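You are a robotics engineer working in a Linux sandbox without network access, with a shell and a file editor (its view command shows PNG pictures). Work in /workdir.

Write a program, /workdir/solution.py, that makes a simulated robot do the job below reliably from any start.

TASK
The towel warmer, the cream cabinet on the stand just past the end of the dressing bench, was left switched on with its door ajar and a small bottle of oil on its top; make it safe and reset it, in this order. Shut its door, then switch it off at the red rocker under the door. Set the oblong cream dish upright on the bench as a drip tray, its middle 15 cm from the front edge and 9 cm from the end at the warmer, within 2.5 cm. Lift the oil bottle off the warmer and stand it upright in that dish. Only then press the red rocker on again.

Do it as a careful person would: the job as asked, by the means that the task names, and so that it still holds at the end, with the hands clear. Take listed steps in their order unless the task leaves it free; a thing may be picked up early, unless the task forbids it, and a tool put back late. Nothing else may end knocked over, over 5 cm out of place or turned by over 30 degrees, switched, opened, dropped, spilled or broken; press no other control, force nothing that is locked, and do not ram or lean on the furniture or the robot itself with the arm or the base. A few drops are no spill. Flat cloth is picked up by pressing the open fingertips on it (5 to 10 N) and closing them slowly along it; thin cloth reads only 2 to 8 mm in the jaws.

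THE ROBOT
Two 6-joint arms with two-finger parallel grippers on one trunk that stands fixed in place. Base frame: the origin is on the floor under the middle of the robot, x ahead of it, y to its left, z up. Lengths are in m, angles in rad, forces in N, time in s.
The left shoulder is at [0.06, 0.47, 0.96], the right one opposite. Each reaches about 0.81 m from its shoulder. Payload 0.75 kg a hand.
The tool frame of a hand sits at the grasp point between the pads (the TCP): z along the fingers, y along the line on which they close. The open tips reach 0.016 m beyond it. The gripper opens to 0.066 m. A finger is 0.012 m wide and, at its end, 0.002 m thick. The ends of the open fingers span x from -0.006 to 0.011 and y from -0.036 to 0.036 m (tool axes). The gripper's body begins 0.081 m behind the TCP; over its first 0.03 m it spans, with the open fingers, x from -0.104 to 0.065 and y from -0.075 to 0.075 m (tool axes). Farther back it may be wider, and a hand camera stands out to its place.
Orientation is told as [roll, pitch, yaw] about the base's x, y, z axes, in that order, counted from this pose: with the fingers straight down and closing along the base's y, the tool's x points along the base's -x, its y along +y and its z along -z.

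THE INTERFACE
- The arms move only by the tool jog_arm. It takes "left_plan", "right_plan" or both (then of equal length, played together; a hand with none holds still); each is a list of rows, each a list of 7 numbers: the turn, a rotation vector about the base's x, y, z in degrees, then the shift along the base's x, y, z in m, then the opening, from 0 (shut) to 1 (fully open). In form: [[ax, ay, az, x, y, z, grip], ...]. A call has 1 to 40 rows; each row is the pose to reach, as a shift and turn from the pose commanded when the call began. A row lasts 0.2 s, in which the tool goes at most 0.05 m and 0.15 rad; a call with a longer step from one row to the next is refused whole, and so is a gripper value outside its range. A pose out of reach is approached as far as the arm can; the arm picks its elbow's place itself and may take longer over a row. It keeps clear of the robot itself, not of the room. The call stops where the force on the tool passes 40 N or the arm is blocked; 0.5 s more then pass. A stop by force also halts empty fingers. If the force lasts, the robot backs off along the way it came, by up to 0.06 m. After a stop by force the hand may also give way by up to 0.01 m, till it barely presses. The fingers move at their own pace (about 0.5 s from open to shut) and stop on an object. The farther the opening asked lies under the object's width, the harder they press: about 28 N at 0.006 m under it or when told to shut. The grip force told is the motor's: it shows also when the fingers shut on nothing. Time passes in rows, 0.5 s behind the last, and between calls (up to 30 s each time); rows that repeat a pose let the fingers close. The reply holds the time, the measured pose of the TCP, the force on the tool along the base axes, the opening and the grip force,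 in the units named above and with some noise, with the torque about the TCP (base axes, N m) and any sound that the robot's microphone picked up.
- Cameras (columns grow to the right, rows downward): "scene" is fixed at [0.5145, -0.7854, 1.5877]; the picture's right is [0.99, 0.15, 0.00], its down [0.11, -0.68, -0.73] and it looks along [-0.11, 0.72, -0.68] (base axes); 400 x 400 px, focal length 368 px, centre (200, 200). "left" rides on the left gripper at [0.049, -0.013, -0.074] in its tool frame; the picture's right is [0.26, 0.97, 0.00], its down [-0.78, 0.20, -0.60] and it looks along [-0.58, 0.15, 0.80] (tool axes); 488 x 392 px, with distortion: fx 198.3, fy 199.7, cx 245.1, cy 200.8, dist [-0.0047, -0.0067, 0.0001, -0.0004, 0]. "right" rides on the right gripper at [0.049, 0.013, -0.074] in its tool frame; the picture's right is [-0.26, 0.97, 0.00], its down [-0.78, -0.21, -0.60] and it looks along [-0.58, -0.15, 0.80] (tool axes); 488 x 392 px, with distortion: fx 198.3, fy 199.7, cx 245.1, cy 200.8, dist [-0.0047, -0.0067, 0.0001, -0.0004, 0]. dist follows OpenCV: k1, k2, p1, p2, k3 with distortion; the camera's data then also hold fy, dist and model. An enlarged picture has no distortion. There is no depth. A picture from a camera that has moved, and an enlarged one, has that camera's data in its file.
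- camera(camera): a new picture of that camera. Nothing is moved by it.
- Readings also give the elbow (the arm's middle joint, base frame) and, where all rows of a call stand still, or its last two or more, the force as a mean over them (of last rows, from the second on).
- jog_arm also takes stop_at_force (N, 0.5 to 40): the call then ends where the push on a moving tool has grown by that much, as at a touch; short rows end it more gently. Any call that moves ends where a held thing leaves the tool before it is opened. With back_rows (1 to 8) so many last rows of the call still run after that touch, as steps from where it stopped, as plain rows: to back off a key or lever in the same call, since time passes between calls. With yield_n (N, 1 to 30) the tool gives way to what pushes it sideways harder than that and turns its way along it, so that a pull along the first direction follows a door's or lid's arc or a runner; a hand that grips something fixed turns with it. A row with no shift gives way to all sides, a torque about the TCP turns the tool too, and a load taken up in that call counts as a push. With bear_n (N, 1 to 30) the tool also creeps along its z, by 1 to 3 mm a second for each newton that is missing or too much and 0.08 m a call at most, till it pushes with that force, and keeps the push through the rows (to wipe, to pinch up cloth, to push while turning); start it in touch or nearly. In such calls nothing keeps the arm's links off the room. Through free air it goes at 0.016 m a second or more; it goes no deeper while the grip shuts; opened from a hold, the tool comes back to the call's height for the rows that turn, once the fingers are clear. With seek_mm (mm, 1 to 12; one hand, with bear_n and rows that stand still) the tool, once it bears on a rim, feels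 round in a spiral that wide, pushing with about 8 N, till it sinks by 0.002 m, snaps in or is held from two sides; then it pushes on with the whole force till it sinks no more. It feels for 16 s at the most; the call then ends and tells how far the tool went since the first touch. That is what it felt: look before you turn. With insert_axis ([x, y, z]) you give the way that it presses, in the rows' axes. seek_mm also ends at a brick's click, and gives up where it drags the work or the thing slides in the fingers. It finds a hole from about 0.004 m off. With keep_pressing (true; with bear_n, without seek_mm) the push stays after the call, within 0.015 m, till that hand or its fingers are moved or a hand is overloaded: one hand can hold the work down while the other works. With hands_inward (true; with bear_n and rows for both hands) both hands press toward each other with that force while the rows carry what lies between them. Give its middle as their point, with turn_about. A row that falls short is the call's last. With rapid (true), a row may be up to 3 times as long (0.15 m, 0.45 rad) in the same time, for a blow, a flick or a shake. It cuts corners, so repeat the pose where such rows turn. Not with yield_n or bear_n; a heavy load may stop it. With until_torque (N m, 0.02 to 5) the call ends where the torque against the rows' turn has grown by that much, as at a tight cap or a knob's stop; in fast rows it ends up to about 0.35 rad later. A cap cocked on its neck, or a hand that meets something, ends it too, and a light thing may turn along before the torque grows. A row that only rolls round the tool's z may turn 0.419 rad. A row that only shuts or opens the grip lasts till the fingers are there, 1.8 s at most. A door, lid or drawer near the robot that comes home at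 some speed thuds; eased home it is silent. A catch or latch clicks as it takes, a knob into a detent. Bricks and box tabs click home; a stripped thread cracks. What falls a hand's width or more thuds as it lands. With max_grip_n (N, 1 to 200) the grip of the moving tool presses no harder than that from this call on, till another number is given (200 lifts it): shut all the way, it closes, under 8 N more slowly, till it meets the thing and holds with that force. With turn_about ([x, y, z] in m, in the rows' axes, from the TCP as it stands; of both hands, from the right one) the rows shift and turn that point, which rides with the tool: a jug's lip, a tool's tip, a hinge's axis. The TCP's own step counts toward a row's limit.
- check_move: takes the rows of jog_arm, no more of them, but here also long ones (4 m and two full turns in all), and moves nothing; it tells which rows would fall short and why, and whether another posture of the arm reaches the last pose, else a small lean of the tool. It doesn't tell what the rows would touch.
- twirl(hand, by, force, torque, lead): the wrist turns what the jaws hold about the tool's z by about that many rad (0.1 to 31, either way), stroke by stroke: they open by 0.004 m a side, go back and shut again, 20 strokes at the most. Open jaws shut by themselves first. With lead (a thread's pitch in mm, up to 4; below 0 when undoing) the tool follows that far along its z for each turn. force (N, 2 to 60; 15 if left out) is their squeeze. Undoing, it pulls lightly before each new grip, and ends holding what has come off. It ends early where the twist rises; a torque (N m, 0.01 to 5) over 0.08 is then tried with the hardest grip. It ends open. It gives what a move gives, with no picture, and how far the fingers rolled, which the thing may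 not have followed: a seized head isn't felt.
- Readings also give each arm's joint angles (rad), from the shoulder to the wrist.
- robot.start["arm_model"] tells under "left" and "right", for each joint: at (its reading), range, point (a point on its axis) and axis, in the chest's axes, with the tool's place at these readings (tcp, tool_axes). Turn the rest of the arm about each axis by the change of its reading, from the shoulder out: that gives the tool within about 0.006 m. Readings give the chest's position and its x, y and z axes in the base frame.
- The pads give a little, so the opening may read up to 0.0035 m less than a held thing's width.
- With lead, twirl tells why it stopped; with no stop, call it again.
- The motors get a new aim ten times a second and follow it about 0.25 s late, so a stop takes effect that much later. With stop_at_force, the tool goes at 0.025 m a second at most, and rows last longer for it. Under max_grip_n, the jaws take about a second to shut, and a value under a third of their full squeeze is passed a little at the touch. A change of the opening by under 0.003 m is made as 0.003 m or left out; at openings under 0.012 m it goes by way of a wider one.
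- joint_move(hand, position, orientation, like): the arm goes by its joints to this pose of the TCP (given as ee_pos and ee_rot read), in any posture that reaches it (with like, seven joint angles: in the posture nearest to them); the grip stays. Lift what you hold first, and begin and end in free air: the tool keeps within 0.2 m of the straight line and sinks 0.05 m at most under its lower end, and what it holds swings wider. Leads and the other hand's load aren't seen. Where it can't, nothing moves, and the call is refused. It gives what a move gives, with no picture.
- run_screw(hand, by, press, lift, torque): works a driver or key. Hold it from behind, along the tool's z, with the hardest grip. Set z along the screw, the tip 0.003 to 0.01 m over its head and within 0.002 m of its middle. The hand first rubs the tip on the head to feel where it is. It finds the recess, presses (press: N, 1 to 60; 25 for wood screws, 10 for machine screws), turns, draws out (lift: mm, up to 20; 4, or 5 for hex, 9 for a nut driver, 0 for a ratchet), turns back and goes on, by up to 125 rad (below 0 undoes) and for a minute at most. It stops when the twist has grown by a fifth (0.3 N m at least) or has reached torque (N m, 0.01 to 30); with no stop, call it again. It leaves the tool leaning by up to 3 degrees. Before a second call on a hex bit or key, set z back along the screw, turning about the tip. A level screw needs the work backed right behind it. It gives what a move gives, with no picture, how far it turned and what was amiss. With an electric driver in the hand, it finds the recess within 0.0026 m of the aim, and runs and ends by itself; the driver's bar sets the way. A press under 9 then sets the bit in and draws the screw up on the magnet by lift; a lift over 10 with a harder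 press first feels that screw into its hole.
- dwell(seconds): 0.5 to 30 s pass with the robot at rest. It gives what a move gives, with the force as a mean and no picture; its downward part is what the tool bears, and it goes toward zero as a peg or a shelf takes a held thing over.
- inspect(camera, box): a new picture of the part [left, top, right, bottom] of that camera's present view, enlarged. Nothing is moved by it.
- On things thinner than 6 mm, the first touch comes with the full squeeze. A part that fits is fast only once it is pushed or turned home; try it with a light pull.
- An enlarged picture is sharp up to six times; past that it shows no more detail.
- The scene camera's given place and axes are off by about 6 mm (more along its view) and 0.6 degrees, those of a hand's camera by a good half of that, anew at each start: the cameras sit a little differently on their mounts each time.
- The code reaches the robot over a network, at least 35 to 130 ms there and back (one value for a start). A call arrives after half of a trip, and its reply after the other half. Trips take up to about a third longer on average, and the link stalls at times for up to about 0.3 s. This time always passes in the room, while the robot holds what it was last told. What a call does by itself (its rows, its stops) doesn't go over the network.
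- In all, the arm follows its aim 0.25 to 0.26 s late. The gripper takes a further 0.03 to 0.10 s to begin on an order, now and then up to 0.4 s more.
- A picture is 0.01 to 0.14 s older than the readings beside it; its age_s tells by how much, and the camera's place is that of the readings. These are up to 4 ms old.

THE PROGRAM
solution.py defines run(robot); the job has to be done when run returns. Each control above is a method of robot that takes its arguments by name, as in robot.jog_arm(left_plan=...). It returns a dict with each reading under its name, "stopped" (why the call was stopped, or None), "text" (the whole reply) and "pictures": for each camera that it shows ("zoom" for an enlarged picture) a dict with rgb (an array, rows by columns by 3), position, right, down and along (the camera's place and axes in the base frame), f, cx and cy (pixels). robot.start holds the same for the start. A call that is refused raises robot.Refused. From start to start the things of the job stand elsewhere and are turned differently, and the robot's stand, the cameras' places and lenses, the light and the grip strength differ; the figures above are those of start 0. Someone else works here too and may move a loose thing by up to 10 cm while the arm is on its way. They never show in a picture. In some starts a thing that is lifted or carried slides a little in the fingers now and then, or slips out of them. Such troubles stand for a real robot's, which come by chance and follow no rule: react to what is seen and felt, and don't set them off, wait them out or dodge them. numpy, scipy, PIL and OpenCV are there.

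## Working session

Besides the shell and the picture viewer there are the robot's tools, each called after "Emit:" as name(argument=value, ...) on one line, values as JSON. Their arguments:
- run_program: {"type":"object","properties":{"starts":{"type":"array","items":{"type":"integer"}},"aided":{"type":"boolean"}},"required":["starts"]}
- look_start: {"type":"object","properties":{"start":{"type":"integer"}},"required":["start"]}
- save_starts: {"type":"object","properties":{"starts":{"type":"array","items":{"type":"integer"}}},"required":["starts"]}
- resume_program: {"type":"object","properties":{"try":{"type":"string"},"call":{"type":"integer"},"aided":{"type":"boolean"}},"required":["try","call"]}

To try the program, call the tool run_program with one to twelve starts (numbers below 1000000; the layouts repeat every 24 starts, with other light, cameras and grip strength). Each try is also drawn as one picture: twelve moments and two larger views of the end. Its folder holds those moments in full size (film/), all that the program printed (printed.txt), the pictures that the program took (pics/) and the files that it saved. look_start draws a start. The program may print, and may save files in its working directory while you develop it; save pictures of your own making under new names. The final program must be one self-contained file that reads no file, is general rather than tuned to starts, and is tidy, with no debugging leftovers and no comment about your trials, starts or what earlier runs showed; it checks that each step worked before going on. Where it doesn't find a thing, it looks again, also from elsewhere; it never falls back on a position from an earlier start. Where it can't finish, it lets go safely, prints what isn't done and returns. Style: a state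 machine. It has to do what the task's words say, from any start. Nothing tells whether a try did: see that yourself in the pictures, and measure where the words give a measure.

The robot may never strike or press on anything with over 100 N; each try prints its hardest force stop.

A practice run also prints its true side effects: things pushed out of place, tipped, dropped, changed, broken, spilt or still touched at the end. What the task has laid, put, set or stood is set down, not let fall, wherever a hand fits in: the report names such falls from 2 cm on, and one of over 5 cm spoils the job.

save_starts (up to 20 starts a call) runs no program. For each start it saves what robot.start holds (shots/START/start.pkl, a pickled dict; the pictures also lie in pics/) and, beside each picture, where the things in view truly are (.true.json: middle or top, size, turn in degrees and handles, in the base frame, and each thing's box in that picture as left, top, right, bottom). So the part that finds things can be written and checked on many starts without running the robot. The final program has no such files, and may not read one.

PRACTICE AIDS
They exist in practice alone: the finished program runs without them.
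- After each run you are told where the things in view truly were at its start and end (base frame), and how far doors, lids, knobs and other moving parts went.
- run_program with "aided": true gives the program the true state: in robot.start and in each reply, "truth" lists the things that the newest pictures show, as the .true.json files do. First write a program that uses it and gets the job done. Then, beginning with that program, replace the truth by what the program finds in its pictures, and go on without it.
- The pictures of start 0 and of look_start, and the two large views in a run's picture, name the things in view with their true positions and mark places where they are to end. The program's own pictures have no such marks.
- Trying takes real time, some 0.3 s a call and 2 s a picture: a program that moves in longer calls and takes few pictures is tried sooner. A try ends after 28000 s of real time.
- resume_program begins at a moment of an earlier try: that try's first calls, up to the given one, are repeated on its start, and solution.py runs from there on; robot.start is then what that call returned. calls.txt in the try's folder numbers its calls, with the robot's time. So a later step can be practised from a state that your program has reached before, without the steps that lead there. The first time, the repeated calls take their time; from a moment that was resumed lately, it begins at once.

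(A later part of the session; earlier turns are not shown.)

View /workdir/v/m_scene0.png

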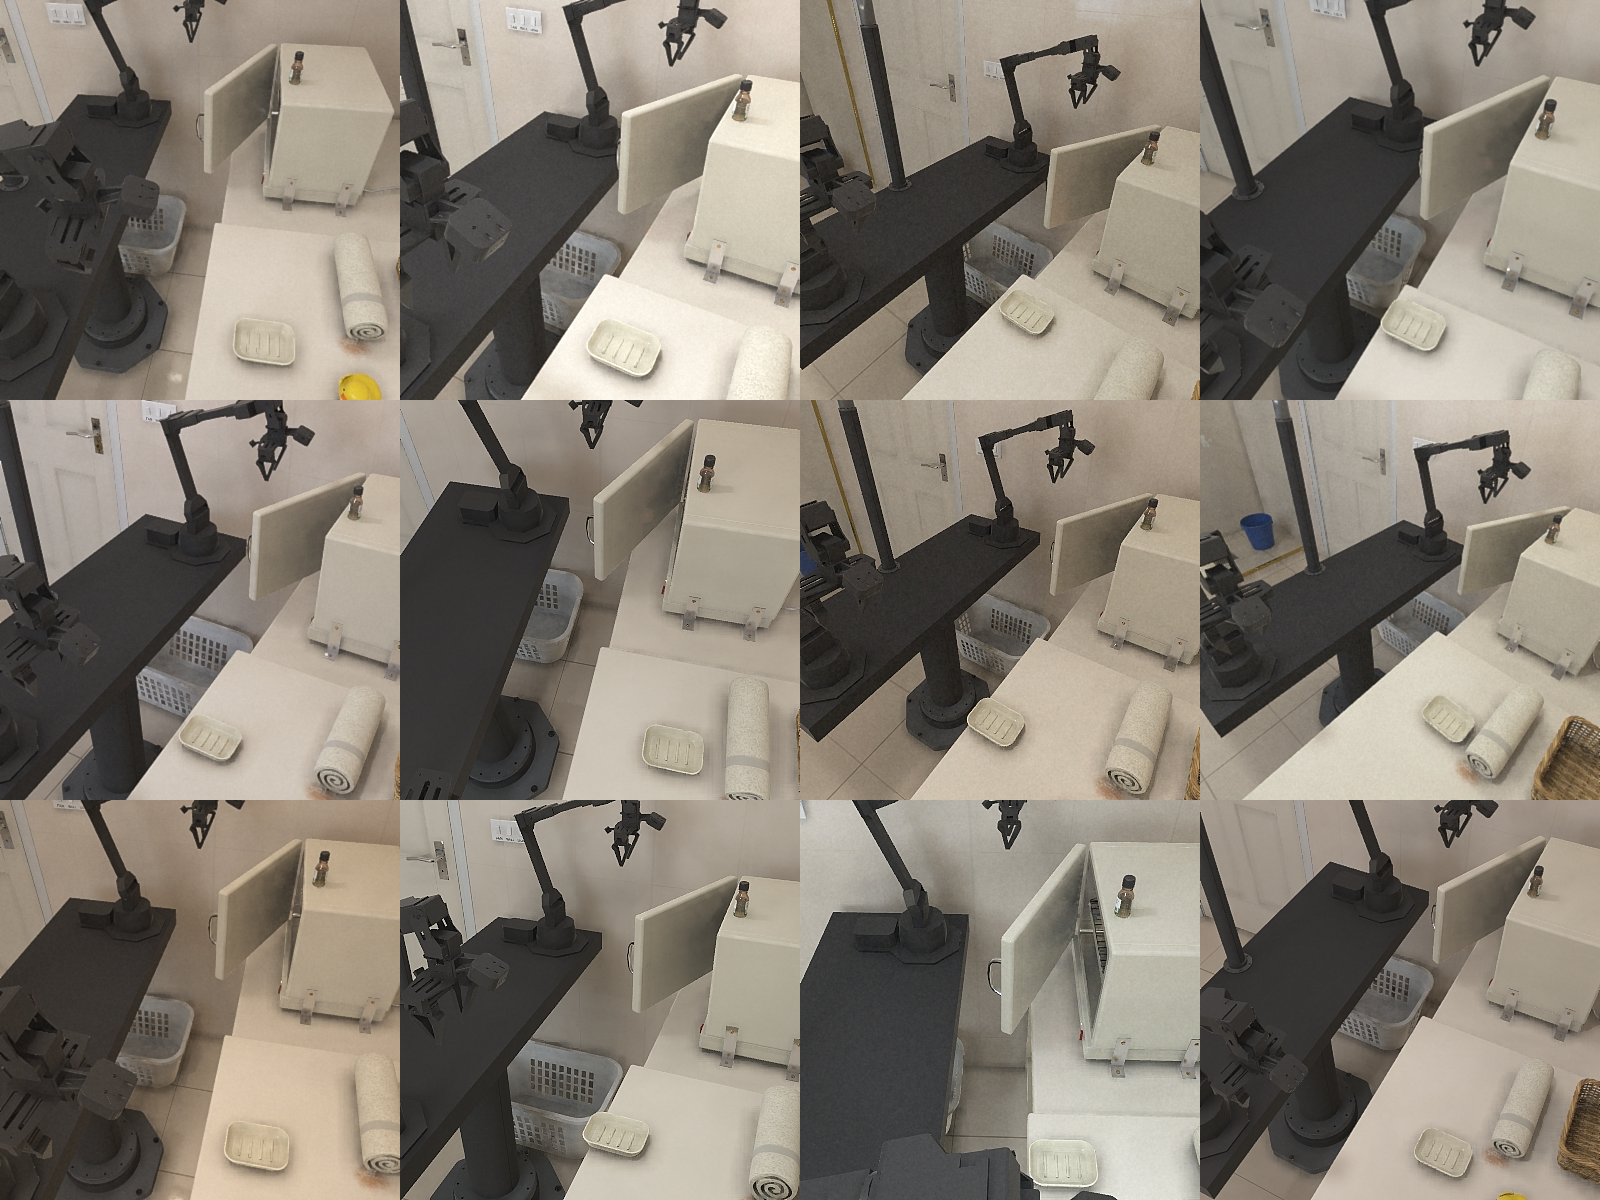

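View /workdir/v/m_scene1.png

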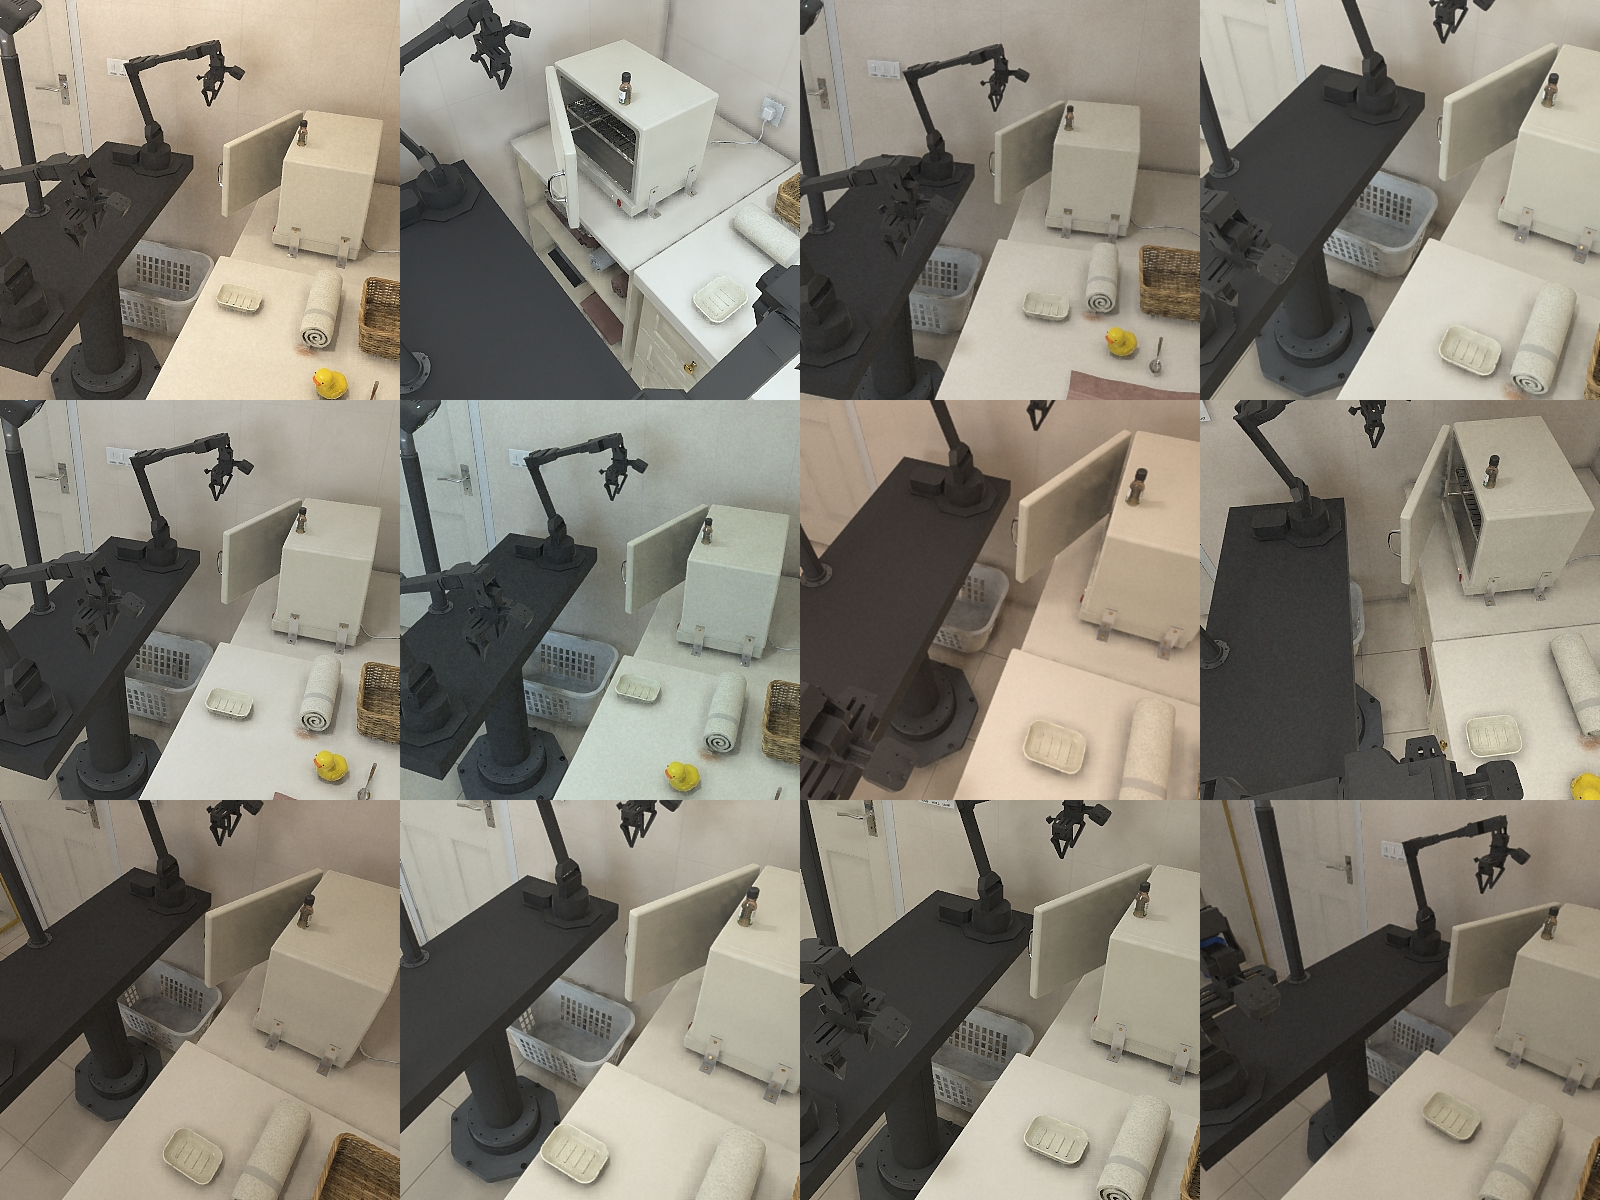

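```bash
cd /workdir; python3 -c "
import json,pickle,numpy as np
np.set_printoptions(precision=3,suppress=True,linewidth=200)
for i in range(40):
    t=json.load(open(f'shots/{i}/pics/000_scene.true.json'))['things']
    s=pickle.load(open(f'shots/{i}/start.pkl','rb'))
    d={x['name']:x for x in t}
    D=d['towel warmer door'];S=d['soap dish'];B=d['oil dropper bottle']
    c=s['pictures']['scene']
    print(i,'piv',D['pivot'],D['now'],'h',D['handles'][0],'| dish',S['centre'],S['yaw'],'| bot',B['centre'],B['yaw'],'| cam',c['position'],c['f'], set(d)-{'towel warmer door','soap dish','oil dropper bottle','lid'})
for i in range(40):
    s=pickle.load(open(f'shots/{i}/start.pkl','rb'))
    c=s['pictures']['left'];r=s['pictures']['right']
    print(i,s['left_ee_pos'],s['right_ee_pos'],s['chest position'],c['position'],c['f'],c['cx'],c['cy'],c['dist'],r['f'],c['rgb'].shape)
"
```

```text
0 piv [0.563, 0.488, 0.97] 25.0 h [0.365, 0.158, 1.0] | dish [0.593, -0.429, 0.862] 180.0 | bot [0.63, 0.19, 1.18] 180.0 | cam [ 0.514 -0.785  1.588] 367.8 set()
1 piv [0.463, 0.488, 0.97] 25.0 h [0.265, 0.158, 1.0] | dish [0.468, -0.259, 0.862] 180.0 | bot [0.53, 0.19, 1.18] 180.0 | cam [ 0.632 -0.706  1.536] 428.1 {'rubber duck', 'dressing bench top'}
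2 piv [0.563, 0.488, 0.97] 25.0 h [0.365, 0.158, 1.0] | dish [0.537, -0.203, 0.862] 180.0 | bot [0.63, 0.19, 1.18] 180.0 | cam [ 0.804 -0.662  1.552] 336.6 {'dressing bench top'}
3 piv [0.463, 0.488, 0.97] 25.0 h [0.265, 0.158, 1.0] | dish [0.417, -0.188, 0.862] 180.0 | bot [0.53, 0.19, 1.18] 180.0 | cam [ 0.61  -0.622  1.647] 424.2 set()
4 piv [0.513, 0.638, 0.97] 25.0 h [0.315, 0.308, 1.0] | dish [0.482, -0.242, 0.862] 180.0 | bot [0.58, 0.34, 1.18] 180.0 | cam [ 0.837 -0.913  1.786] 548.4 {'dressing bench top'}
5 piv [0.513, 0.638, 0.97] 25.0 h [0.315, 0.308, 1.0] | dish [0.602, -0.167, 0.862] 180.0 | bot [0.58, 0.34, 1.18] 180.0 | cam [ 0.524 -0.523  1.799] 449.1 {'dressing bench top'}
6 piv [0.613, 0.538, 0.97] 25.0 h [0.415, 0.208, 1.0] | dish [0.558, -0.358, 0.862] 180.0 | bot [0.68, 0.24, 1.18] 180.0 | cam [ 0.803 -0.696  1.567] 327.9 {'dressing bench top'}
7 piv [0.513, 0.638, 0.97] 25.0 h [0.315, 0.308, 1.0] | dish [0.622, -0.184, 0.862] 180.0 | bot [0.58, 0.34, 1.18] 180.0 | cam [ 0.821 -0.578  1.633] 321.6 {'dressing bench top'}
8 piv [0.563, 0.588, 0.97] 25.0 h [0.365, 0.258, 1.0] | dish [0.559, -0.288, 0.862] 180.0 | bot [0.63, 0.29, 1.18] 180.0 | cam [ 0.52  -0.712  1.633] 416.2 {'dressing bench top'}
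9 piv [0.613, 0.488, 0.97] 25.0 h [0.415, 0.158, 1.0] | dish [0.545, -0.335, 0.862] -180.0 | bot [0.68, 0.19, 1.18] 180.0 | cam [ 0.786 -1.081  1.663] 549.5 {'dressing bench top'}
10 piv [0.463, 0.488, 0.97] 25.0 h [0.265, 0.158, 1.0] | dish [0.412, -0.208, 0.862] 180.0 | bot [0.53, 0.19, 1.18] 180.0 | cam [ 0.303 -0.63   1.725] 489.1 {'rubber duck'}
11 piv [0.513, 0.638, 0.97] 25.0 h [0.315, 0.308, 1.0] | dish [0.619, -0.302, 0.862] 180.0 | bot [0.58, 0.34, 1.18] 180.0 | cam [ 0.758 -0.799  1.973] 518.9 {'dressing bench top'}
12 piv [0.613, 0.538, 0.97] 25.0 h [0.415, 0.208, 1.0] | dish [0.618, -0.234, 0.862] 180.0 | bot [0.68, 0.24, 1.18] 180.0 | cam [ 0.892 -1.375  1.917] 549.5 {'dressing bench top'}
13 piv [0.463, 0.488, 0.97] 25.0 h [0.265, 0.158, 1.0] | dish [0.458, -0.288, 0.862] 180.0 | bot [0.53, 0.19, 1.18] 180.0 | cam [-0.072 -0.513  1.729] 402.5 set()
14 piv [0.513, 0.638, 0.97] 25.0 h [0.315, 0.308, 1.0] | dish [0.604, -0.256, 0.862] 180.0 | bot [0.58, 0.34, 1.18] 180.0 | cam [ 0.715 -1.423  1.872] 549.5 {'dressing bench top'}
15 piv [0.563, 0.588, 0.97] 25.0 h [0.365, 0.258, 1.0] | dish [0.662, -0.259, 0.862] 180.0 | bot [0.63, 0.29, 1.18] 180.0 | cam [ 0.783 -0.845  1.951] 549.5 {'dressing bench top'}
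16 piv [0.563, 0.588, 0.97] 25.0 h [0.365, 0.258, 1.0] | dish [0.564, -0.273, 0.862] 180.0 | bot [0.63, 0.29, 1.18] 180.0 | cam [ 0.849 -1.354  1.933] 549.5 {'dressing bench top'}
17 piv [0.613, 0.538, 0.97] 25.0 h [0.415, 0.208, 1.0] | dish [0.591, -0.193, 0.862] 180.0 | bot [0.68, 0.24, 1.18] 180.0 | cam [ 0.885 -1.33   1.994] 549.5 {'dressing bench top'}
18 piv [0.513, 0.538, 0.97] 25.0 h [0.315, 0.208, 1.0] | dish [0.564, -0.249, 0.862] 180.0 | bot [0.58, 0.24, 1.18] 180.0 | cam [ 0.551 -0.556  1.76 ] 417.5 {'dressing bench top'}
19 piv [0.513, 0.538, 0.97] 25.0 h [0.315, 0.208, 1.0] | dish [0.501, -0.315, 0.862] 180.0 | bot [0.58, 0.24, 1.18] 180.0 | cam [ 0.265 -0.532  1.8  ] 384.0 {'dressing bench top'}
20 piv [0.613, 0.488, 0.97] 25.0 h [0.415, 0.158, 1.0] | dish [0.693, -0.356, 0.862] 180.0 | bot [0.68, 0.19, 1.18] 180.0 | cam [ 0.846 -0.566  1.706] 361.9 {'dressing bench top'}
21 piv [0.613, 0.538, 0.97] 25.0 h [0.415, 0.208, 1.0] | dish [0.57, -0.28, 0.862] 180.0 | bot [0.68, 0.24, 1.18] 180.0 | cam [ 0.811 -0.592  1.675] 425.0 {'dressing bench top'}
22 piv [0.513, 0.538, 0.97] 25.0 h [0.315, 0.208, 1.0] | dish [0.592, -0.252, 0.862] 180.0 | bot [0.58, 0.24, 1.18] 180.0 | cam [ 0.801 -0.926  1.81 ] 549.5 {'dressing bench top'}
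23 piv [0.513, 0.538, 0.97] 25.0 h [0.315, 0.208, 1.0] | dish [0.574, -0.204, 0.862] 180.0 | bot [0.58, 0.24, 1.18] 180.0 | cam [ 0.772 -0.655  1.555] 349.0 {'dressing bench top'}
24 piv [0.563, 0.488, 0.97] 25.0 h [0.365, 0.158, 1.0] | dish [0.593, -0.429, 0.862] 180.0 | bot [0.63, 0.19, 1.18] 180.0 | cam [ 0.672 -0.726  1.614] 365.5 set()
25 piv [0.463, 0.488, 0.97] 25.0 h [0.265, 0.158, 1.0] | dish [0.468, -0.259, 0.862] 180.0 | bot [0.53, 0.19, 1.18] 180.0 | cam [ 0.644 -0.956  1.812] 549.5 {'rubber duck', 'dressing bench top'}
26 piv [0.563, 0.488, 0.97] 25.0 h [0.365, 0.158, 1.0] | dish [0.537, -0.203, 0.862] 180.0 | bot [0.63, 0.19, 1.18] 180.0 | cam [ 0.717 -0.998  1.782] 549.5 {'dressing bench top'}
27 piv [0.463, 0.488, 0.97] 25.0 h [0.265, 0.158, 1.0] | dish [0.417, -0.188, 0.862] 180.0 | bot [0.53, 0.19, 1.18] 180.0 | cam [ 0.127 -0.744  2.069] 549.5 set()
28 piv [0.513, 0.638, 0.97] 25.0 h [0.315, 0.308, 1.0] | dish [0.482, -0.242, 0.862] 180.0 | bot [0.58, 0.34, 1.18] 180.0 | cam [ 0.787 -0.709  2.008] 520.1 {'dressing bench top'}
29 piv [0.513, 0.638, 0.97] 25.0 h [0.315, 0.308, 1.0] | dish [0.602, -0.167, 0.862] 180.0 | bot [0.58, 0.34, 1.18] 180.0 | cam [ 0.767 -0.565  1.67 ] 452.7 {'dressing bench top'}
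30 piv [0.613, 0.538, 0.97] 25.0 h [0.415, 0.208, 1.0] | dish [0.558, -0.358, 0.862] 180.0 | bot [0.68, 0.24, 1.18] 180.0 | cam [ 0.298 -0.647  1.722] 391.4 {'dressing bench top'}
31 piv [0.513, 0.638, 0.97] 25.0 h [0.315, 0.308, 1.0] | dish [0.622, -0.184, 0.862] 180.0 | bot [0.58, 0.34, 1.18] 180.0 | cam [ 0.718 -1.373  1.963] 549.5 {'dressing bench top'}
32 piv [0.563, 0.588, 0.97] 25.0 h [0.365, 0.258, 1.0] | dish [0.559, -0.288, 0.862] 180.0 | bot [0.63, 0.29, 1.18] 180.0 | cam [ 0.333 -0.551  1.797] 400.7 {'dressing bench top'}
33 piv [0.613, 0.488, 0.97] 25.0 h [0.415, 0.158, 1.0] | dish [0.545, -0.335, 0.862] -180.0 | bot [0.68, 0.19, 1.18] 180.0 | cam [ 0.54  -0.568  1.79 ] 423.1 {'dressing bench top'}
34 piv [0.463, 0.488, 0.97] 25.0 h [0.265, 0.158, 1.0] | dish [0.412, -0.208, 0.862] 180.0 | bot [0.53, 0.19, 1.18] 180.0 | cam [ 0.667 -0.603  1.635] 383.8 {'rubber duck'}
35 piv [0.513, 0.638, 0.97] 25.0 h [0.315, 0.308, 1.0] | dish [0.619, -0.302, 0.862] 180.0 | bot [0.58, 0.34, 1.18] 180.0 | cam [ 0.741 -0.7    1.547] 360.9 {'dressing bench top'}
36 piv [0.613, 0.538, 0.97] 25.0 h [0.415, 0.208, 1.0] | dish [0.618, -0.234, 0.862] 180.0 | bot [0.68, 0.24, 1.18] 180.0 | cam [ 0.615 -0.598  1.75 ] 390.0 {'dressing bench top'}
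37 piv [0.463, 0.488, 0.97] 25.0 h [0.265, 0.158, 1.0] | dish [0.458, -0.288, 0.862] 180.0 | bot [0.53, 0.19, 1.18] 180.0 | cam [-0.113 -0.652  2.067] 549.5 set()
38 piv [0.513, 0.638, 0.97] 25.0 h [0.315, 0.308, 1.0] | dish [0.604, -0.256, 0.862] 180.0 | bot [0.58, 0.34, 1.18] 180.0 | cam [ 0.731 -0.976  1.793] 549.5 {'dressing bench top'}
39 piv [0.563, 0.588, 0.97] 25.0 h [0.365, 0.258, 1.0] | dish [0.662, -0.259, 0.862] 180.0 | bot [0.63, 0.29, 1.18] 180.0 | cam [ 0.534 -0.788  1.548] 447.4 {'dressing bench top'}
0 [0.3006, 0.4704, 1.1579] [0.3005, -0.4701, 1.1581] [0.0001, 0.0001, 0.96] [0.253 0.458 1.232] 198.3 245.1 200.8 [-0.005 -0.007  0.    -0.     0.   ] 198.3 (392, 488, 3)
1 [0.3005, 0.4706, 1.1578] [0.3002, -0.4699, 1.1585] [0.0, 0.0001, 0.96] [0.253 0.458 1.232] 198.3 245.1 200.8 [-0.005 -0.007  0.    -0.     0.   ] 198.3 (392, 488, 3)
2 [0.3002, 0.4701, 1.1581] [0.3001, -0.4697, 1.1583] [0.0, 0.0001, 0.96] [0.252 0.457 1.232] 198.3 245.1 200.8 [-0.005 -0.007  0.    -0.     0.   ] 198.3 (392, 488, 3)
3 [0.3002, 0.4696, 1.1581] [0.301, -0.4702, 1.1582] [-0.0, -0.0, 0.9599] [0.253 0.456 1.233] 198.3 245.1 200.8 [-0.005 -0.007  0.    -0.     0.   ] 198.3 (392, 488, 3)
4 [0.3005, 0.4699, 1.1577] [0.3009, -0.4706, 1.1584] [0.0003, -0.0, 0.9602] [0.252 0.456 1.232] 198.3 245.1 200.8 [-0.005 -0.007  0.    -0.     0.   ] 198.3 (392, 488, 3)
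5 [0.3005, 0.47, 1.1578] [0.3003, -0.4705, 1.1583] [-0.0001, 0.0001, 0.9601] [0.251 0.456 1.232] 198.3 245.1 200.8 [-0.005 -0.007  0.    -0.     0.   ] 198.3 (392, 488, 3)
6 [0.3002, 0.4705, 1.1578] [0.3005, -0.4697, 1.158] [-0.0, 0.0001, 0.96] [0.253 0.458 1.232] 198.3 245.1 200.8 [-0.005 -0.007  0.    -0.     0.   ] 198.3 (392, 488, 3)
7 [0.3001, 0.47, 1.1579] [0.3004, -0.4699, 1.1582] [-0.0001, 0.0, 0.96] [0.252 0.457 1.232] 198.3 245.1 200.8 [-0.005 -0.007  0.    -0.     0.   ] 198.3 (392, 488, 3)
8 [0.3001, 0.4699, 1.1582] [0.3003, -0.4707, 1.1583] [-0.0002, -0.0001, 0.9599] [0.252 0.457 1.232] 198.3 245.1 200.8 [-0.005 -0.007  0.    -0.     0.   ] 198.3 (392, 488, 3)
9 [0.3004, 0.4697, 1.1584] [0.3007, -0.4697, 1.1579] [-0.0, 0.0001, 0.96] [0.252 0.457 1.233] 198.3 245.1 200.8 [-0.005 -0.007  0.    -0.     0.   ] 198.3 (392, 488, 3)
10 [0.3005, 0.4704, 1.1582] [0.3001, -0.4699, 1.1584] [0.0001, 0.0, 0.9601] [0.252 0.458 1.232] 198.3 245.1 200.8 [-0.005 -0.007  0.    -0.     0.   ] 198.3 (392, 488, 3)
11 [0.3006, 0.4705, 1.1581] [0.3006, -0.4698, 1.1583] [-0.0001, 0.0002, 0.9601] [0.252 0.458 1.232] 198.3 245.1 200.8 [-0.005 -0.007  0.    -0.     0.   ] 198.3 (392, 488, 3)
12 [0.3003, 0.4697, 1.1582] [0.3009, -0.4705, 1.1581] [0.0001, 0.0001, 0.96] [0.253 0.457 1.233] 198.3 245.1 200.8 [-0.005 -0.007  0.    -0.     0.   ] 198.3 (392, 488, 3)
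13 [0.3006, 0.4702, 1.1579] [0.301, -0.4702, 1.1583] [0.0002, -0.0002, 0.96] [0.252 0.457 1.232] 198.3 245.1 200.8 [-0.005 -0.007  0.    -0.     0.   ] 198.3 (392, 488, 3)
14 [0.3002, 0.4698, 1.1585] [0.3005, -0.4705, 1.1579] [-0.0002, 0.0002, 0.96] [0.252 0.456 1.233] 198.3 245.1 200.8 [-0.005 -0.007  0.    -0.     0.   ] 198.3 (392, 488, 3)
15 [0.3002, 0.4702, 1.1575] [0.3004, -0.4702, 1.1584] [-0.0, -0.0001, 0.96] [0.252 0.458 1.232] 198.3 245.1 200.8 [-0.005 -0.007  0.    -0.     0.   ] 198.3 (392, 488, 3)
16 [0.3004, 0.4695, 1.1583] [0.3006, -0.4697, 1.1585] [0.0001, -0.0001, 0.96] [0.253 0.456 1.232] 198.3 245.1 200.8 [-0.005 -0.007  0.    -0.     0.   ] 198.3 (392, 488, 3)
17 [0.3004, 0.4703, 1.1576] [0.3003, -0.47, 1.1587] [-0.0, -0.0001, 0.9601] [0.252 0.458 1.232] 198.3 245.1 200.8 [-0.005 -0.007  0.    -0.     0.   ] 198.3 (392, 488, 3)
18 [0.3001, 0.47, 1.1583] [0.3003, -0.4695, 1.1587] [0.0002, 0.0001, 0.9601] [0.252 0.457 1.232] 198.3 245.1 200.8 [-0.005 -0.007  0.    -0.     0.   ] 198.3 (392, 488, 3)
19 [0.3001, 0.4704, 1.1582] [0.3008, -0.47, 1.1583] [0.0001, -0.0001, 0.9601] [0.253 0.458 1.232] 198.3 245.1 200.8 [-0.005 -0.007  0.    -0.     0.   ] 198.3 (392, 488, 3)
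20 [0.3003, 0.4697, 1.1579] [0.3007, -0.4705, 1.1586] [0.0, 0.0, 0.9599] [0.252 0.457 1.232] 198.3 245.1 200.8 [-0.005 -0.007  0.    -0.     0.   ] 198.3 (392, 488, 3)
21 [0.3004, 0.4698, 1.1576] [0.3003, -0.4705, 1.1581] [-0.0001, -0.0, 0.9601] [0.253 0.457 1.232] 198.3 245.1 200.8 [-0.005 -0.007  0.    -0.     0.   ] 198.3 (392, 488, 3)
22 [0.3007, 0.4698, 1.1578] [0.3008, -0.4702, 1.1584] [-0.0001, 0.0, 0.9599] [0.253 0.457 1.231] 198.3 245.1 200.8 [-0.005 -0.007  0.    -0.     0.   ] 198.3 (392, 488, 3)
23 [0.3002, 0.4706, 1.1582] [0.3004, -0.4703, 1.1581] [-0.0, -0.0, 0.9599] [0.252 0.458 1.233] 198.3 245.1 200.8 [-0.005 -0.007  0.    -0.     0.   ] 198.3 (392, 488, 3)
24 [0.3005, 0.4706, 1.158] [0.3003, -0.4699, 1.1582] [0.0, -0.0, 0.96] [0.253 0.457 1.232] 198.3 245.1 200.8 [-0.005 -0.007  0.    -0.     0.   ] 198.3 (392, 488, 3)
25 [0.3004, 0.4705, 1.1582] [0.3003, -0.4698, 1.1586] [0.0, 0.0, 0.9601] [0.252 0.457 1.232] 198.3 245.1 200.8 [-0.005 -0.007  0.    -0.     0.   ] 198.3 (392, 488, 3)
26 [0.3003, 0.4705, 1.1581] [0.3004, -0.4697, 1.1585] [0.0001, -0.0, 0.9601] [0.252 0.458 1.233] 198.3 245.1 200.8 [-0.005 -0.007  0.    -0.     0.   ] 198.3 (392, 488, 3)
27 [0.3001, 0.4697, 1.1582] [0.3009, -0.4704, 1.1583] [-0.0001, -0.0001, 0.9599] [0.252 0.457 1.233] 198.3 245.1 200.8 [-0.005 -0.007  0.    -0.     0.   ] 198.3 (392, 488, 3)
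28 [0.3005, 0.4698, 1.1576] [0.3008, -0.4705, 1.1584] [0.0, 0.0001, 0.96] [0.253 0.457 1.232] 198.3 245.1 200.8 [-0.005 -0.007  0.    -0.     0.   ] 198.3 (392, 488, 3)
29 [0.3003, 0.4701, 1.1581] [0.3004, -0.4705, 1.1584] [-0.0, -0.0, 0.9602] [0.252 0.457 1.232] 198.3 245.1 200.8 [-0.005 -0.007  0.    -0.     0.   ] 198.3 (392, 488, 3)
30 [0.3003, 0.4703, 1.1578] [0.3006, -0.4699, 1.1582] [0.0, -0.0001, 0.9601] [0.252 0.457 1.232] 198.3 245.1 200.8 [-0.005 -0.007  0.    -0.     0.   ] 198.3 (392, 488, 3)
31 [0.3003, 0.4701, 1.158] [0.3006, -0.4698, 1.1582] [-0.0, -0.0, 0.9602] [0.252 0.456 1.232] 198.3 245.1 200.8 [-0.005 -0.007  0.    -0.     0.   ] 198.3 (392, 488, 3)
32 [0.3002, 0.4697, 1.1581] [0.3004, -0.4708, 1.1584] [-0.0001, 0.0001, 0.9601] [0.252 0.457 1.232] 198.3 245.1 200.8 [-0.005 -0.007  0.    -0.     0.   ] 198.3 (392, 488, 3)
33 [0.3004, 0.4699, 1.1585] [0.3004, -0.4695, 1.1584] [0.0, -0.0001, 0.96] [0.252 0.457 1.233] 198.3 245.1 200.8 [-0.005 -0.007  0.    -0.     0.   ] 198.3 (392, 488, 3)
34 [0.3004, 0.4703, 1.158] [0.3002, -0.4699, 1.1585] [0.0001, 0.0001, 0.9599] [0.252 0.458 1.232] 198.3 245.1 200.8 [-0.005 -0.007  0.    -0.     0.   ] 198.3 (392, 488, 3)
35 [0.3003, 0.4704, 1.1582] [0.3005, -0.4697, 1.1581] [-0.0001, 0.0, 0.9601] [0.252 0.458 1.233] 198.3 245.1 200.8 [-0.005 -0.007  0.    -0.     0.   ] 198.3 (392, 488, 3)
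36 [0.3004, 0.4698, 1.1582] [0.3006, -0.4707, 1.158] [-0.0001, 0.0, 0.96] [0.253 0.456 1.232] 198.3 245.1 200.8 [-0.005 -0.007  0.    -0.     0.   ] 198.3 (392, 488, 3)
37 [0.3006, 0.4702, 1.1578] [0.3006, -0.47, 1.1586] [0.0001, -0.0, 0.9599] [0.252 0.457 1.232] 198.3 245.1 200.8 [-0.005 -0.007  0.    -0.     0.   ] 198.3 (392, 488, 3)
38 [0.3005, 0.4699, 1.1587] [0.3005, -0.4705, 1.158] [-0.0001, 0.0001, 0.9602] [0.252 0.456 1.233] 198.3 245.1 200.8 [-0.005 -0.007  0.    -0.     0.   ] 198.3 (392, 488, 3)
39 [0.3003, 0.4702, 1.1575] [0.3004, -0.4703, 1.1584] [0.0, -0.0001, 0.96] [0.253 0.458 1.232] 198.3 245.1 200.8 [-0.005 -0.007  0.    -0.     0.   ] 198.3 (392, 488, 3)
```

View /workdir/v/m_left0.png

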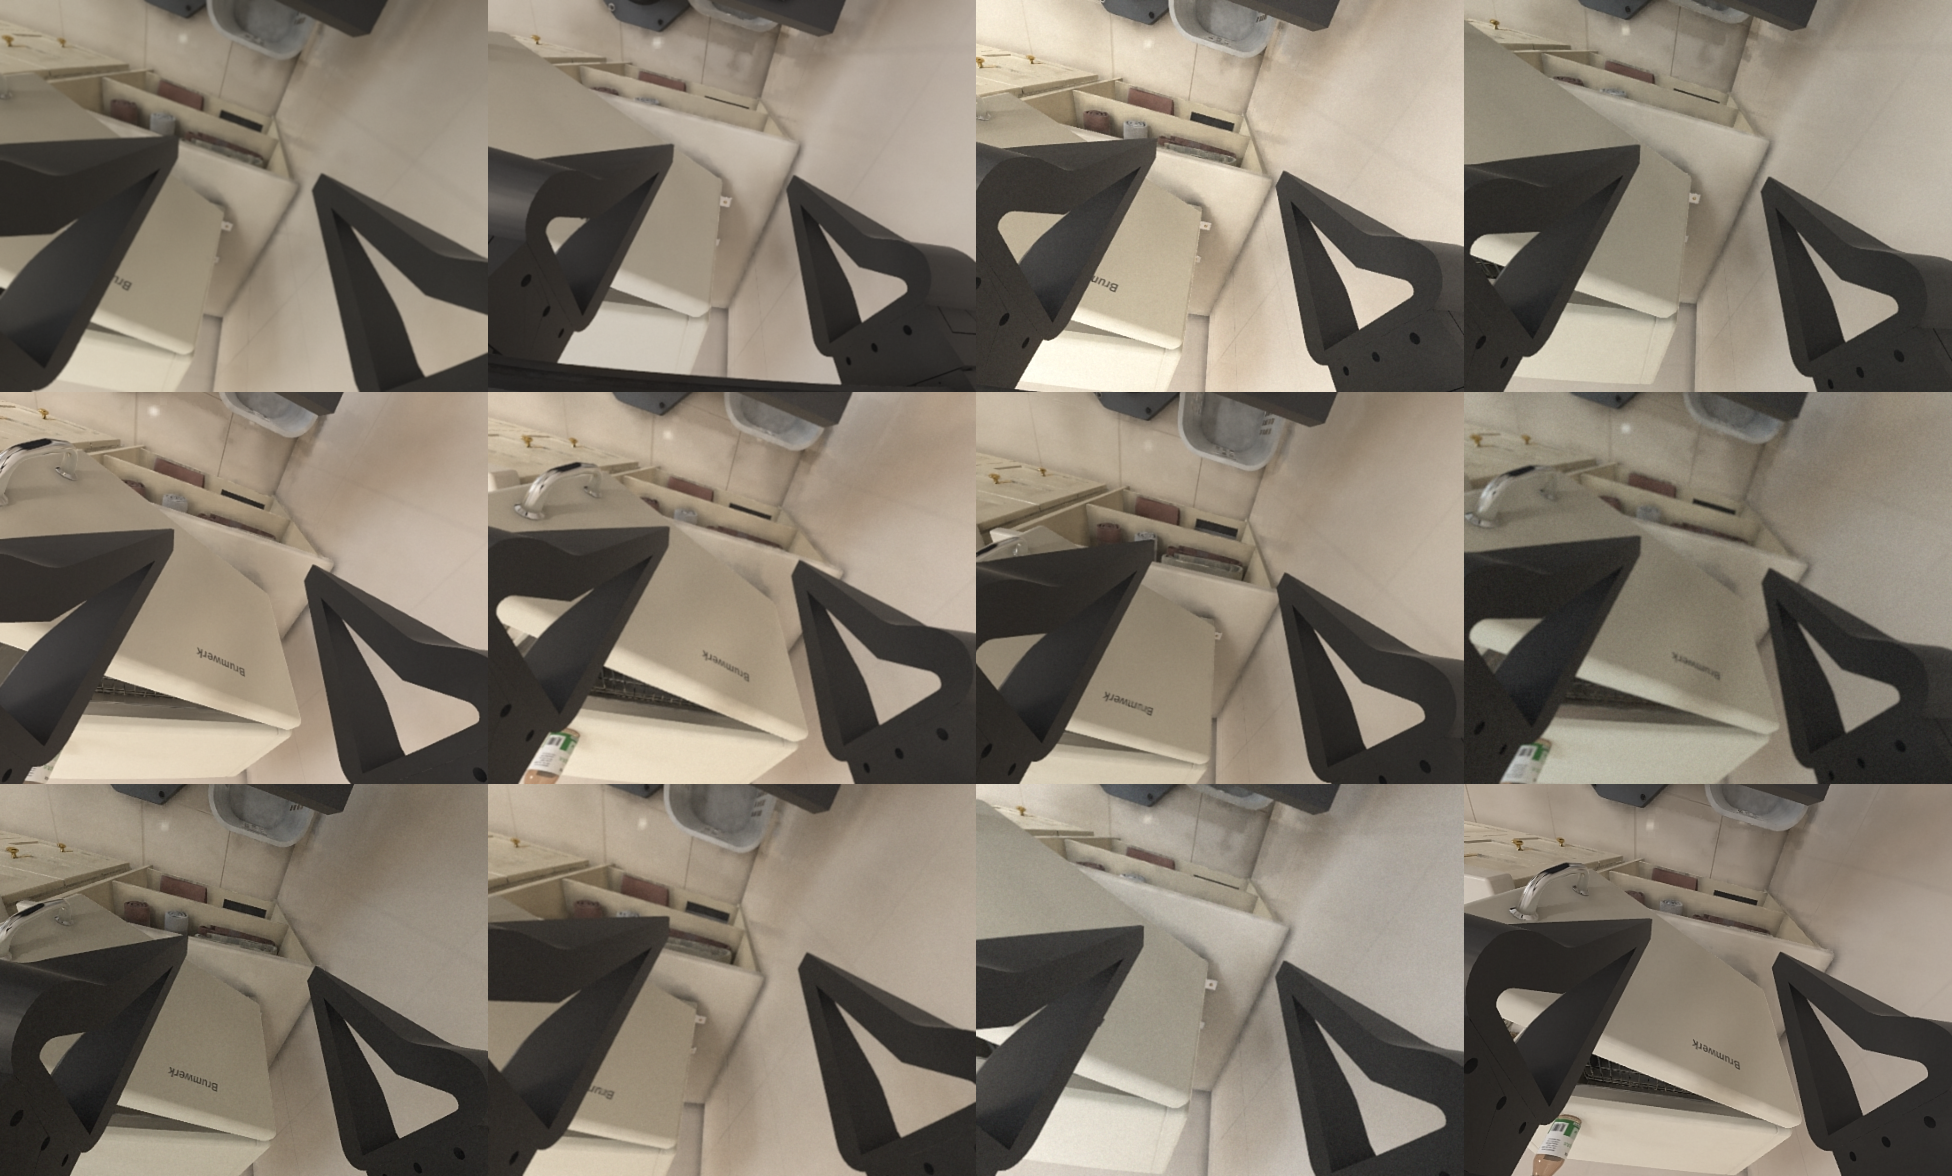

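View /workdir/v/m_right0.png

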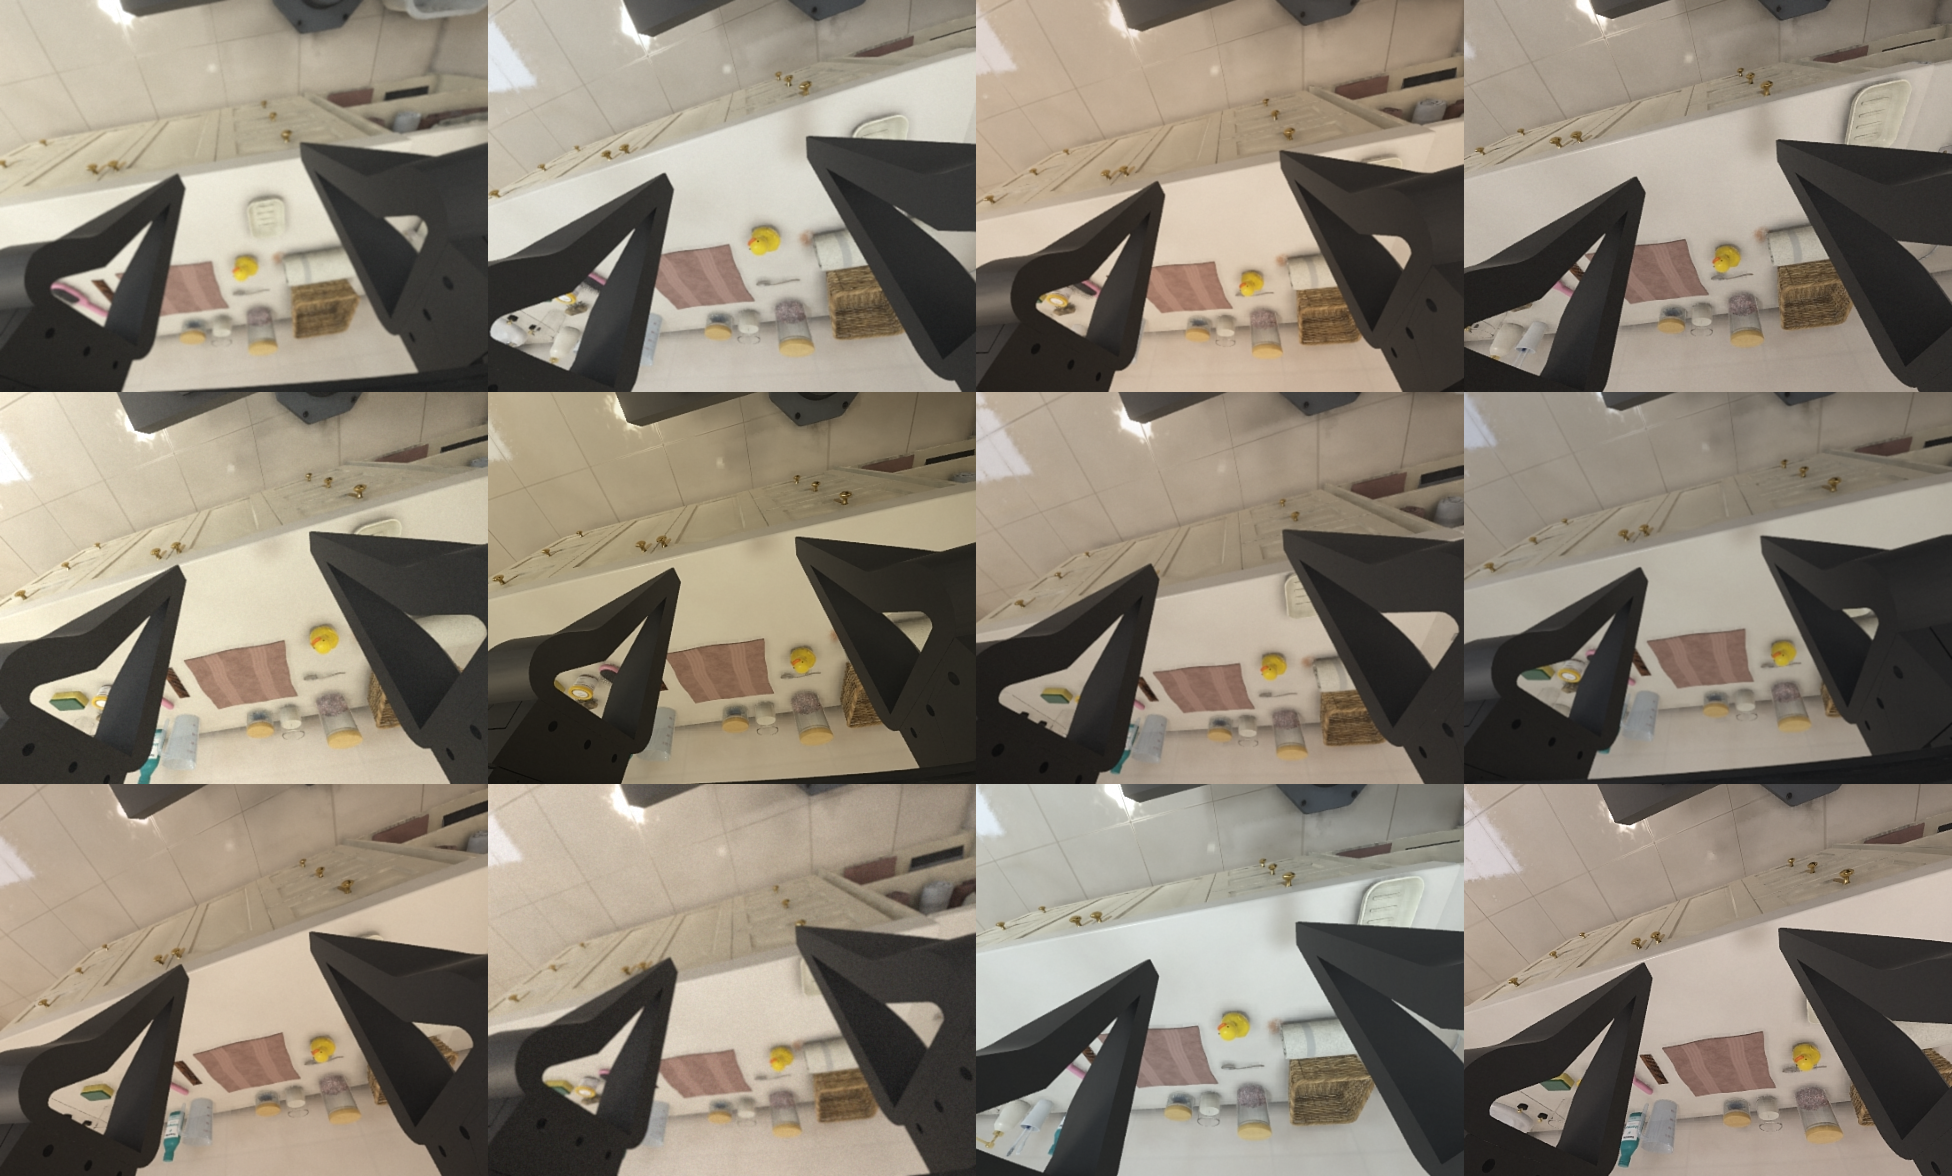

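```bash
cd /workdir; python3 -c "
import json
for i in [1,2,4,6,8,9,18,10]:
    t=json.load(open(f'shots/{i}/pics/000_scene.true.json'))['things']
    for x in t:
        if x['name'] in('dressing bench top','rubber duck','towel warmer door'): print(i,x)
names=set()
import glob
for f in glob.glob('shots/*/pics/*.true.json'):
    for x in json.load(open(f))['things']: names.add(x['name'])
print(names)
"; python3 -c "
import numpy,scipy,cv2,PIL;print(numpy.__version__,scipy.__version__,cv2.__version__,PIL.__version__)
import importlib
for m in ['torch','sklearn','matplotlib','skimage','numba','mujoco']:
    try: importlib.import_module(m);print(m,'ok')
    except Exception as e: print(m,'no')
"; which gcc g++ cc
```

```text
1 {'name': 'towel warmer door', 'centre': [0.388, 0.293, 0.999], 'handles': [[0.265, 0.158, 1.0]], 'moves': 'turns', 'axis': [0.0, 0.0, -1.0], 'pivot': [0.463, 0.488, 0.97], 'now': 25.0, 'shut_open': [0.0, 110.0], 'box': [215, 74, 343, 215]}
1 {'name': 'dressing bench top', 'top': [0.74, -0.86, 0.85], 'size': [0.74, 1.48], 'yaw': -180.0}
1 {'name': 'rubber duck', 'centre': [0.629, -0.51, 0.888], 'size': [0.086, 0.068, 0.075], 'yaw': -140.0, 'tilt': 0, 'foot_top_z': [0.85, 0.925]}
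2 {'name': 'towel warmer door', 'centre': [0.488, 0.293, 0.999], 'handles': [[0.365, 0.158, 1.0]], 'moves': 'turns', 'axis': [0.0, 0.0, -1.0], 'pivot': [0.563, 0.488, 0.97], 'now': 25.0, 'shut_open': [0.0, 110.0], 'box': [244, 124, 362, 229]}
2 {'name': 'dressing bench top', 'top': [0.84, -0.86, 0.85], 'size': [0.74, 1.48], 'yaw': -180.0}
4 {'name': 'towel warmer door', 'centre': [0.438, 0.443, 0.999], 'handles': [[0.315, 0.308, 1.0]], 'moves': 'turns', 'axis': [0.0, 0.0, -1.0], 'pivot': [0.513, 0.638, 0.97], 'now': 25.0, 'shut_open': [0.0, 110.0], 'box': [247, 72, 366, 201]}
4 {'name': 'dressing bench top', 'top': [0.79, -0.71, 0.85], 'size': [0.74, 1.48], 'yaw': -180.0}
6 {'name': 'towel warmer door', 'centre': [0.538, 0.343, 0.999], 'handles': [[0.415, 0.208, 1.0]], 'moves': 'turns', 'axis': [0.0, 0.0, -1.0], 'pivot': [0.613, 0.538, 0.97], 'now': 25.0, 'shut_open': [0.0, 110.0], 'box': [250, 93, 353, 196]}
6 {'name': 'dressing bench top', 'top': [0.89, -0.81, 0.85], 'size': [0.74, 1.48], 'yaw': -180.0}
8 {'name': 'towel warmer door', 'centre': [0.488, 0.393, 0.999], 'handles': [[0.365, 0.258, 1.0]], 'moves': 'turns', 'axis': [0.0, 0.0, -1.0], 'pivot': [0.563, 0.588, 0.97], 'now': 25.0, 'shut_open': [0.0, 110.0], 'box': [208, 39, 302, 180]}
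8 {'name': 'dressing bench top', 'top': [0.84, -0.76, 0.85], 'size': [0.74, 1.48], 'yaw': -180.0}
9 {'name': 'towel warmer door', 'centre': [0.538, 0.293, 0.999], 'handles': [[0.415, 0.158, 1.0]], 'moves': 'turns', 'axis': [0.0, 0.0, -1.0], 'pivot': [0.613, 0.488, 0.97], 'now': 25.0, 'shut_open': [0.0, 110.0], 'box': [227, 76, 338, 213]}
9 {'name': 'dressing bench top', 'top': [0.89, -0.86, 0.85], 'size': [0.74, 1.48], 'yaw': -180.0}
18 {'name': 'towel warmer door', 'centre': [0.438, 0.343, 0.999], 'handles': [[0.315, 0.208, 1.0]], 'moves': 'turns', 'axis': [0.0, 0.0, -1.0], 'pivot': [0.513, 0.538, 0.97], 'now': 25.0, 'shut_open': [0.0, 110.0], 'box': [211, 30, 332, 183]}
18 {'name': 'dressing bench top', 'top': [0.79, -0.81, 0.85], 'size': [0.74, 1.48], 'yaw': -180.0}
10 {'name': 'towel warmer door', 'centre': [0.388, 0.293, 0.999], 'handles': [[0.265, 0.158, 1.0]], 'moves': 'turns', 'axis': [0.0, 0.0, -1.0], 'pivot': [0.463, 0.488, 0.97], 'now': 25.0, 'shut_open': [0.0, 110.0], 'box': [187, 44, 286, 234]}
10 {'name': 'rubber duck', 'centre': [0.633, -0.51, 0.888], 'size': [0.086, 0.068, 0.075], 'yaw': -140.0, 'tilt': 0, 'foot_top_z': [0.85, 0.925]}
{'lid', 'dressing bench top', 'towel warmer door', 'soap dish', 'oil dropper bottle', 'rubber duck'}
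2.3.5 1.16.1 4.12.0 12.3.0
torch no
sklearn no
matplotlib no
skimage no
numba no
mujoco okwhich: no gcc in (/usr/local/sbin:/usr/local/bin:/usr/sbin:/usr/bin:/sbin:/bin)
which: no g++ in (/usr/local/sbin:/usr/local/bin:/usr/sbin:/usr/bin:/sbin:/bin)
which: no cc in (/usr/local/sbin:/usr/local/bin:/usr/sbin:/usr/bin:/sbin:/bin)
```

Emit:
look_start(start=13)

```text
time_s: 0.0
left_ee_pos: [0.3006, 0.4702, 1.1579]
left_ee_rot: [0.002, 0.007, 0.002]
left_wrist_force: [0.5, 0.1, -0.4]
left_wrist_torque: [-0.01, 0.07, -0.03]
left_width: 0.066
left_finger_force: 0.0
left_joint angles: [0.002, -0.335, 0.0, 1.585, -0.002, 1.901, 0.002]
left_elbow: [0.0168, 0.47, 1.2629]
right_ee_pos: [0.301, -0.4702, 1.1583]
right_ee_rot: [-0.002, 0.005, 0.002]
right_wrist_force: [0.1, 0.8, 1.0]
right_wrist_torque: [-0.03, 0.07, 0.02]
right_width: 0.066
right_finger_force: 0.0
right_joint angles: [0.0, -0.335, 0.0, 1.583, -0.002, 1.901, -0.003]
right_elbow: [0.0169, -0.4701, 1.263]
chest position: [0.0002, -0.0002, 0.96]
chest axes: [[1.0, 0.0, 0.0], [0.0, 1.0, 0.0], [0.0, 0.0, 1.0]]
pictures: runs/003_start13/pics/000_scene.png, runs/003_start13/pics/000_right.png, runs/003_start13/pics/000_left.png
```

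```bash
cd /workdir; python3 -c "
from PIL import Image
a=Image.open('runs/003_start13/pics/000_scene.png').resize((1000,1000),Image.LANCZOS)
b=Image.open('shots/13/pics/000_scene.png').resize((1000,1000),Image.LANCZOS)
M=Image.new('RGB',(2000,1000));M.paste(a,(0,0));M.paste(b,(1000,0));M.save('v/a.png')
"
```

```text
(no output)
```

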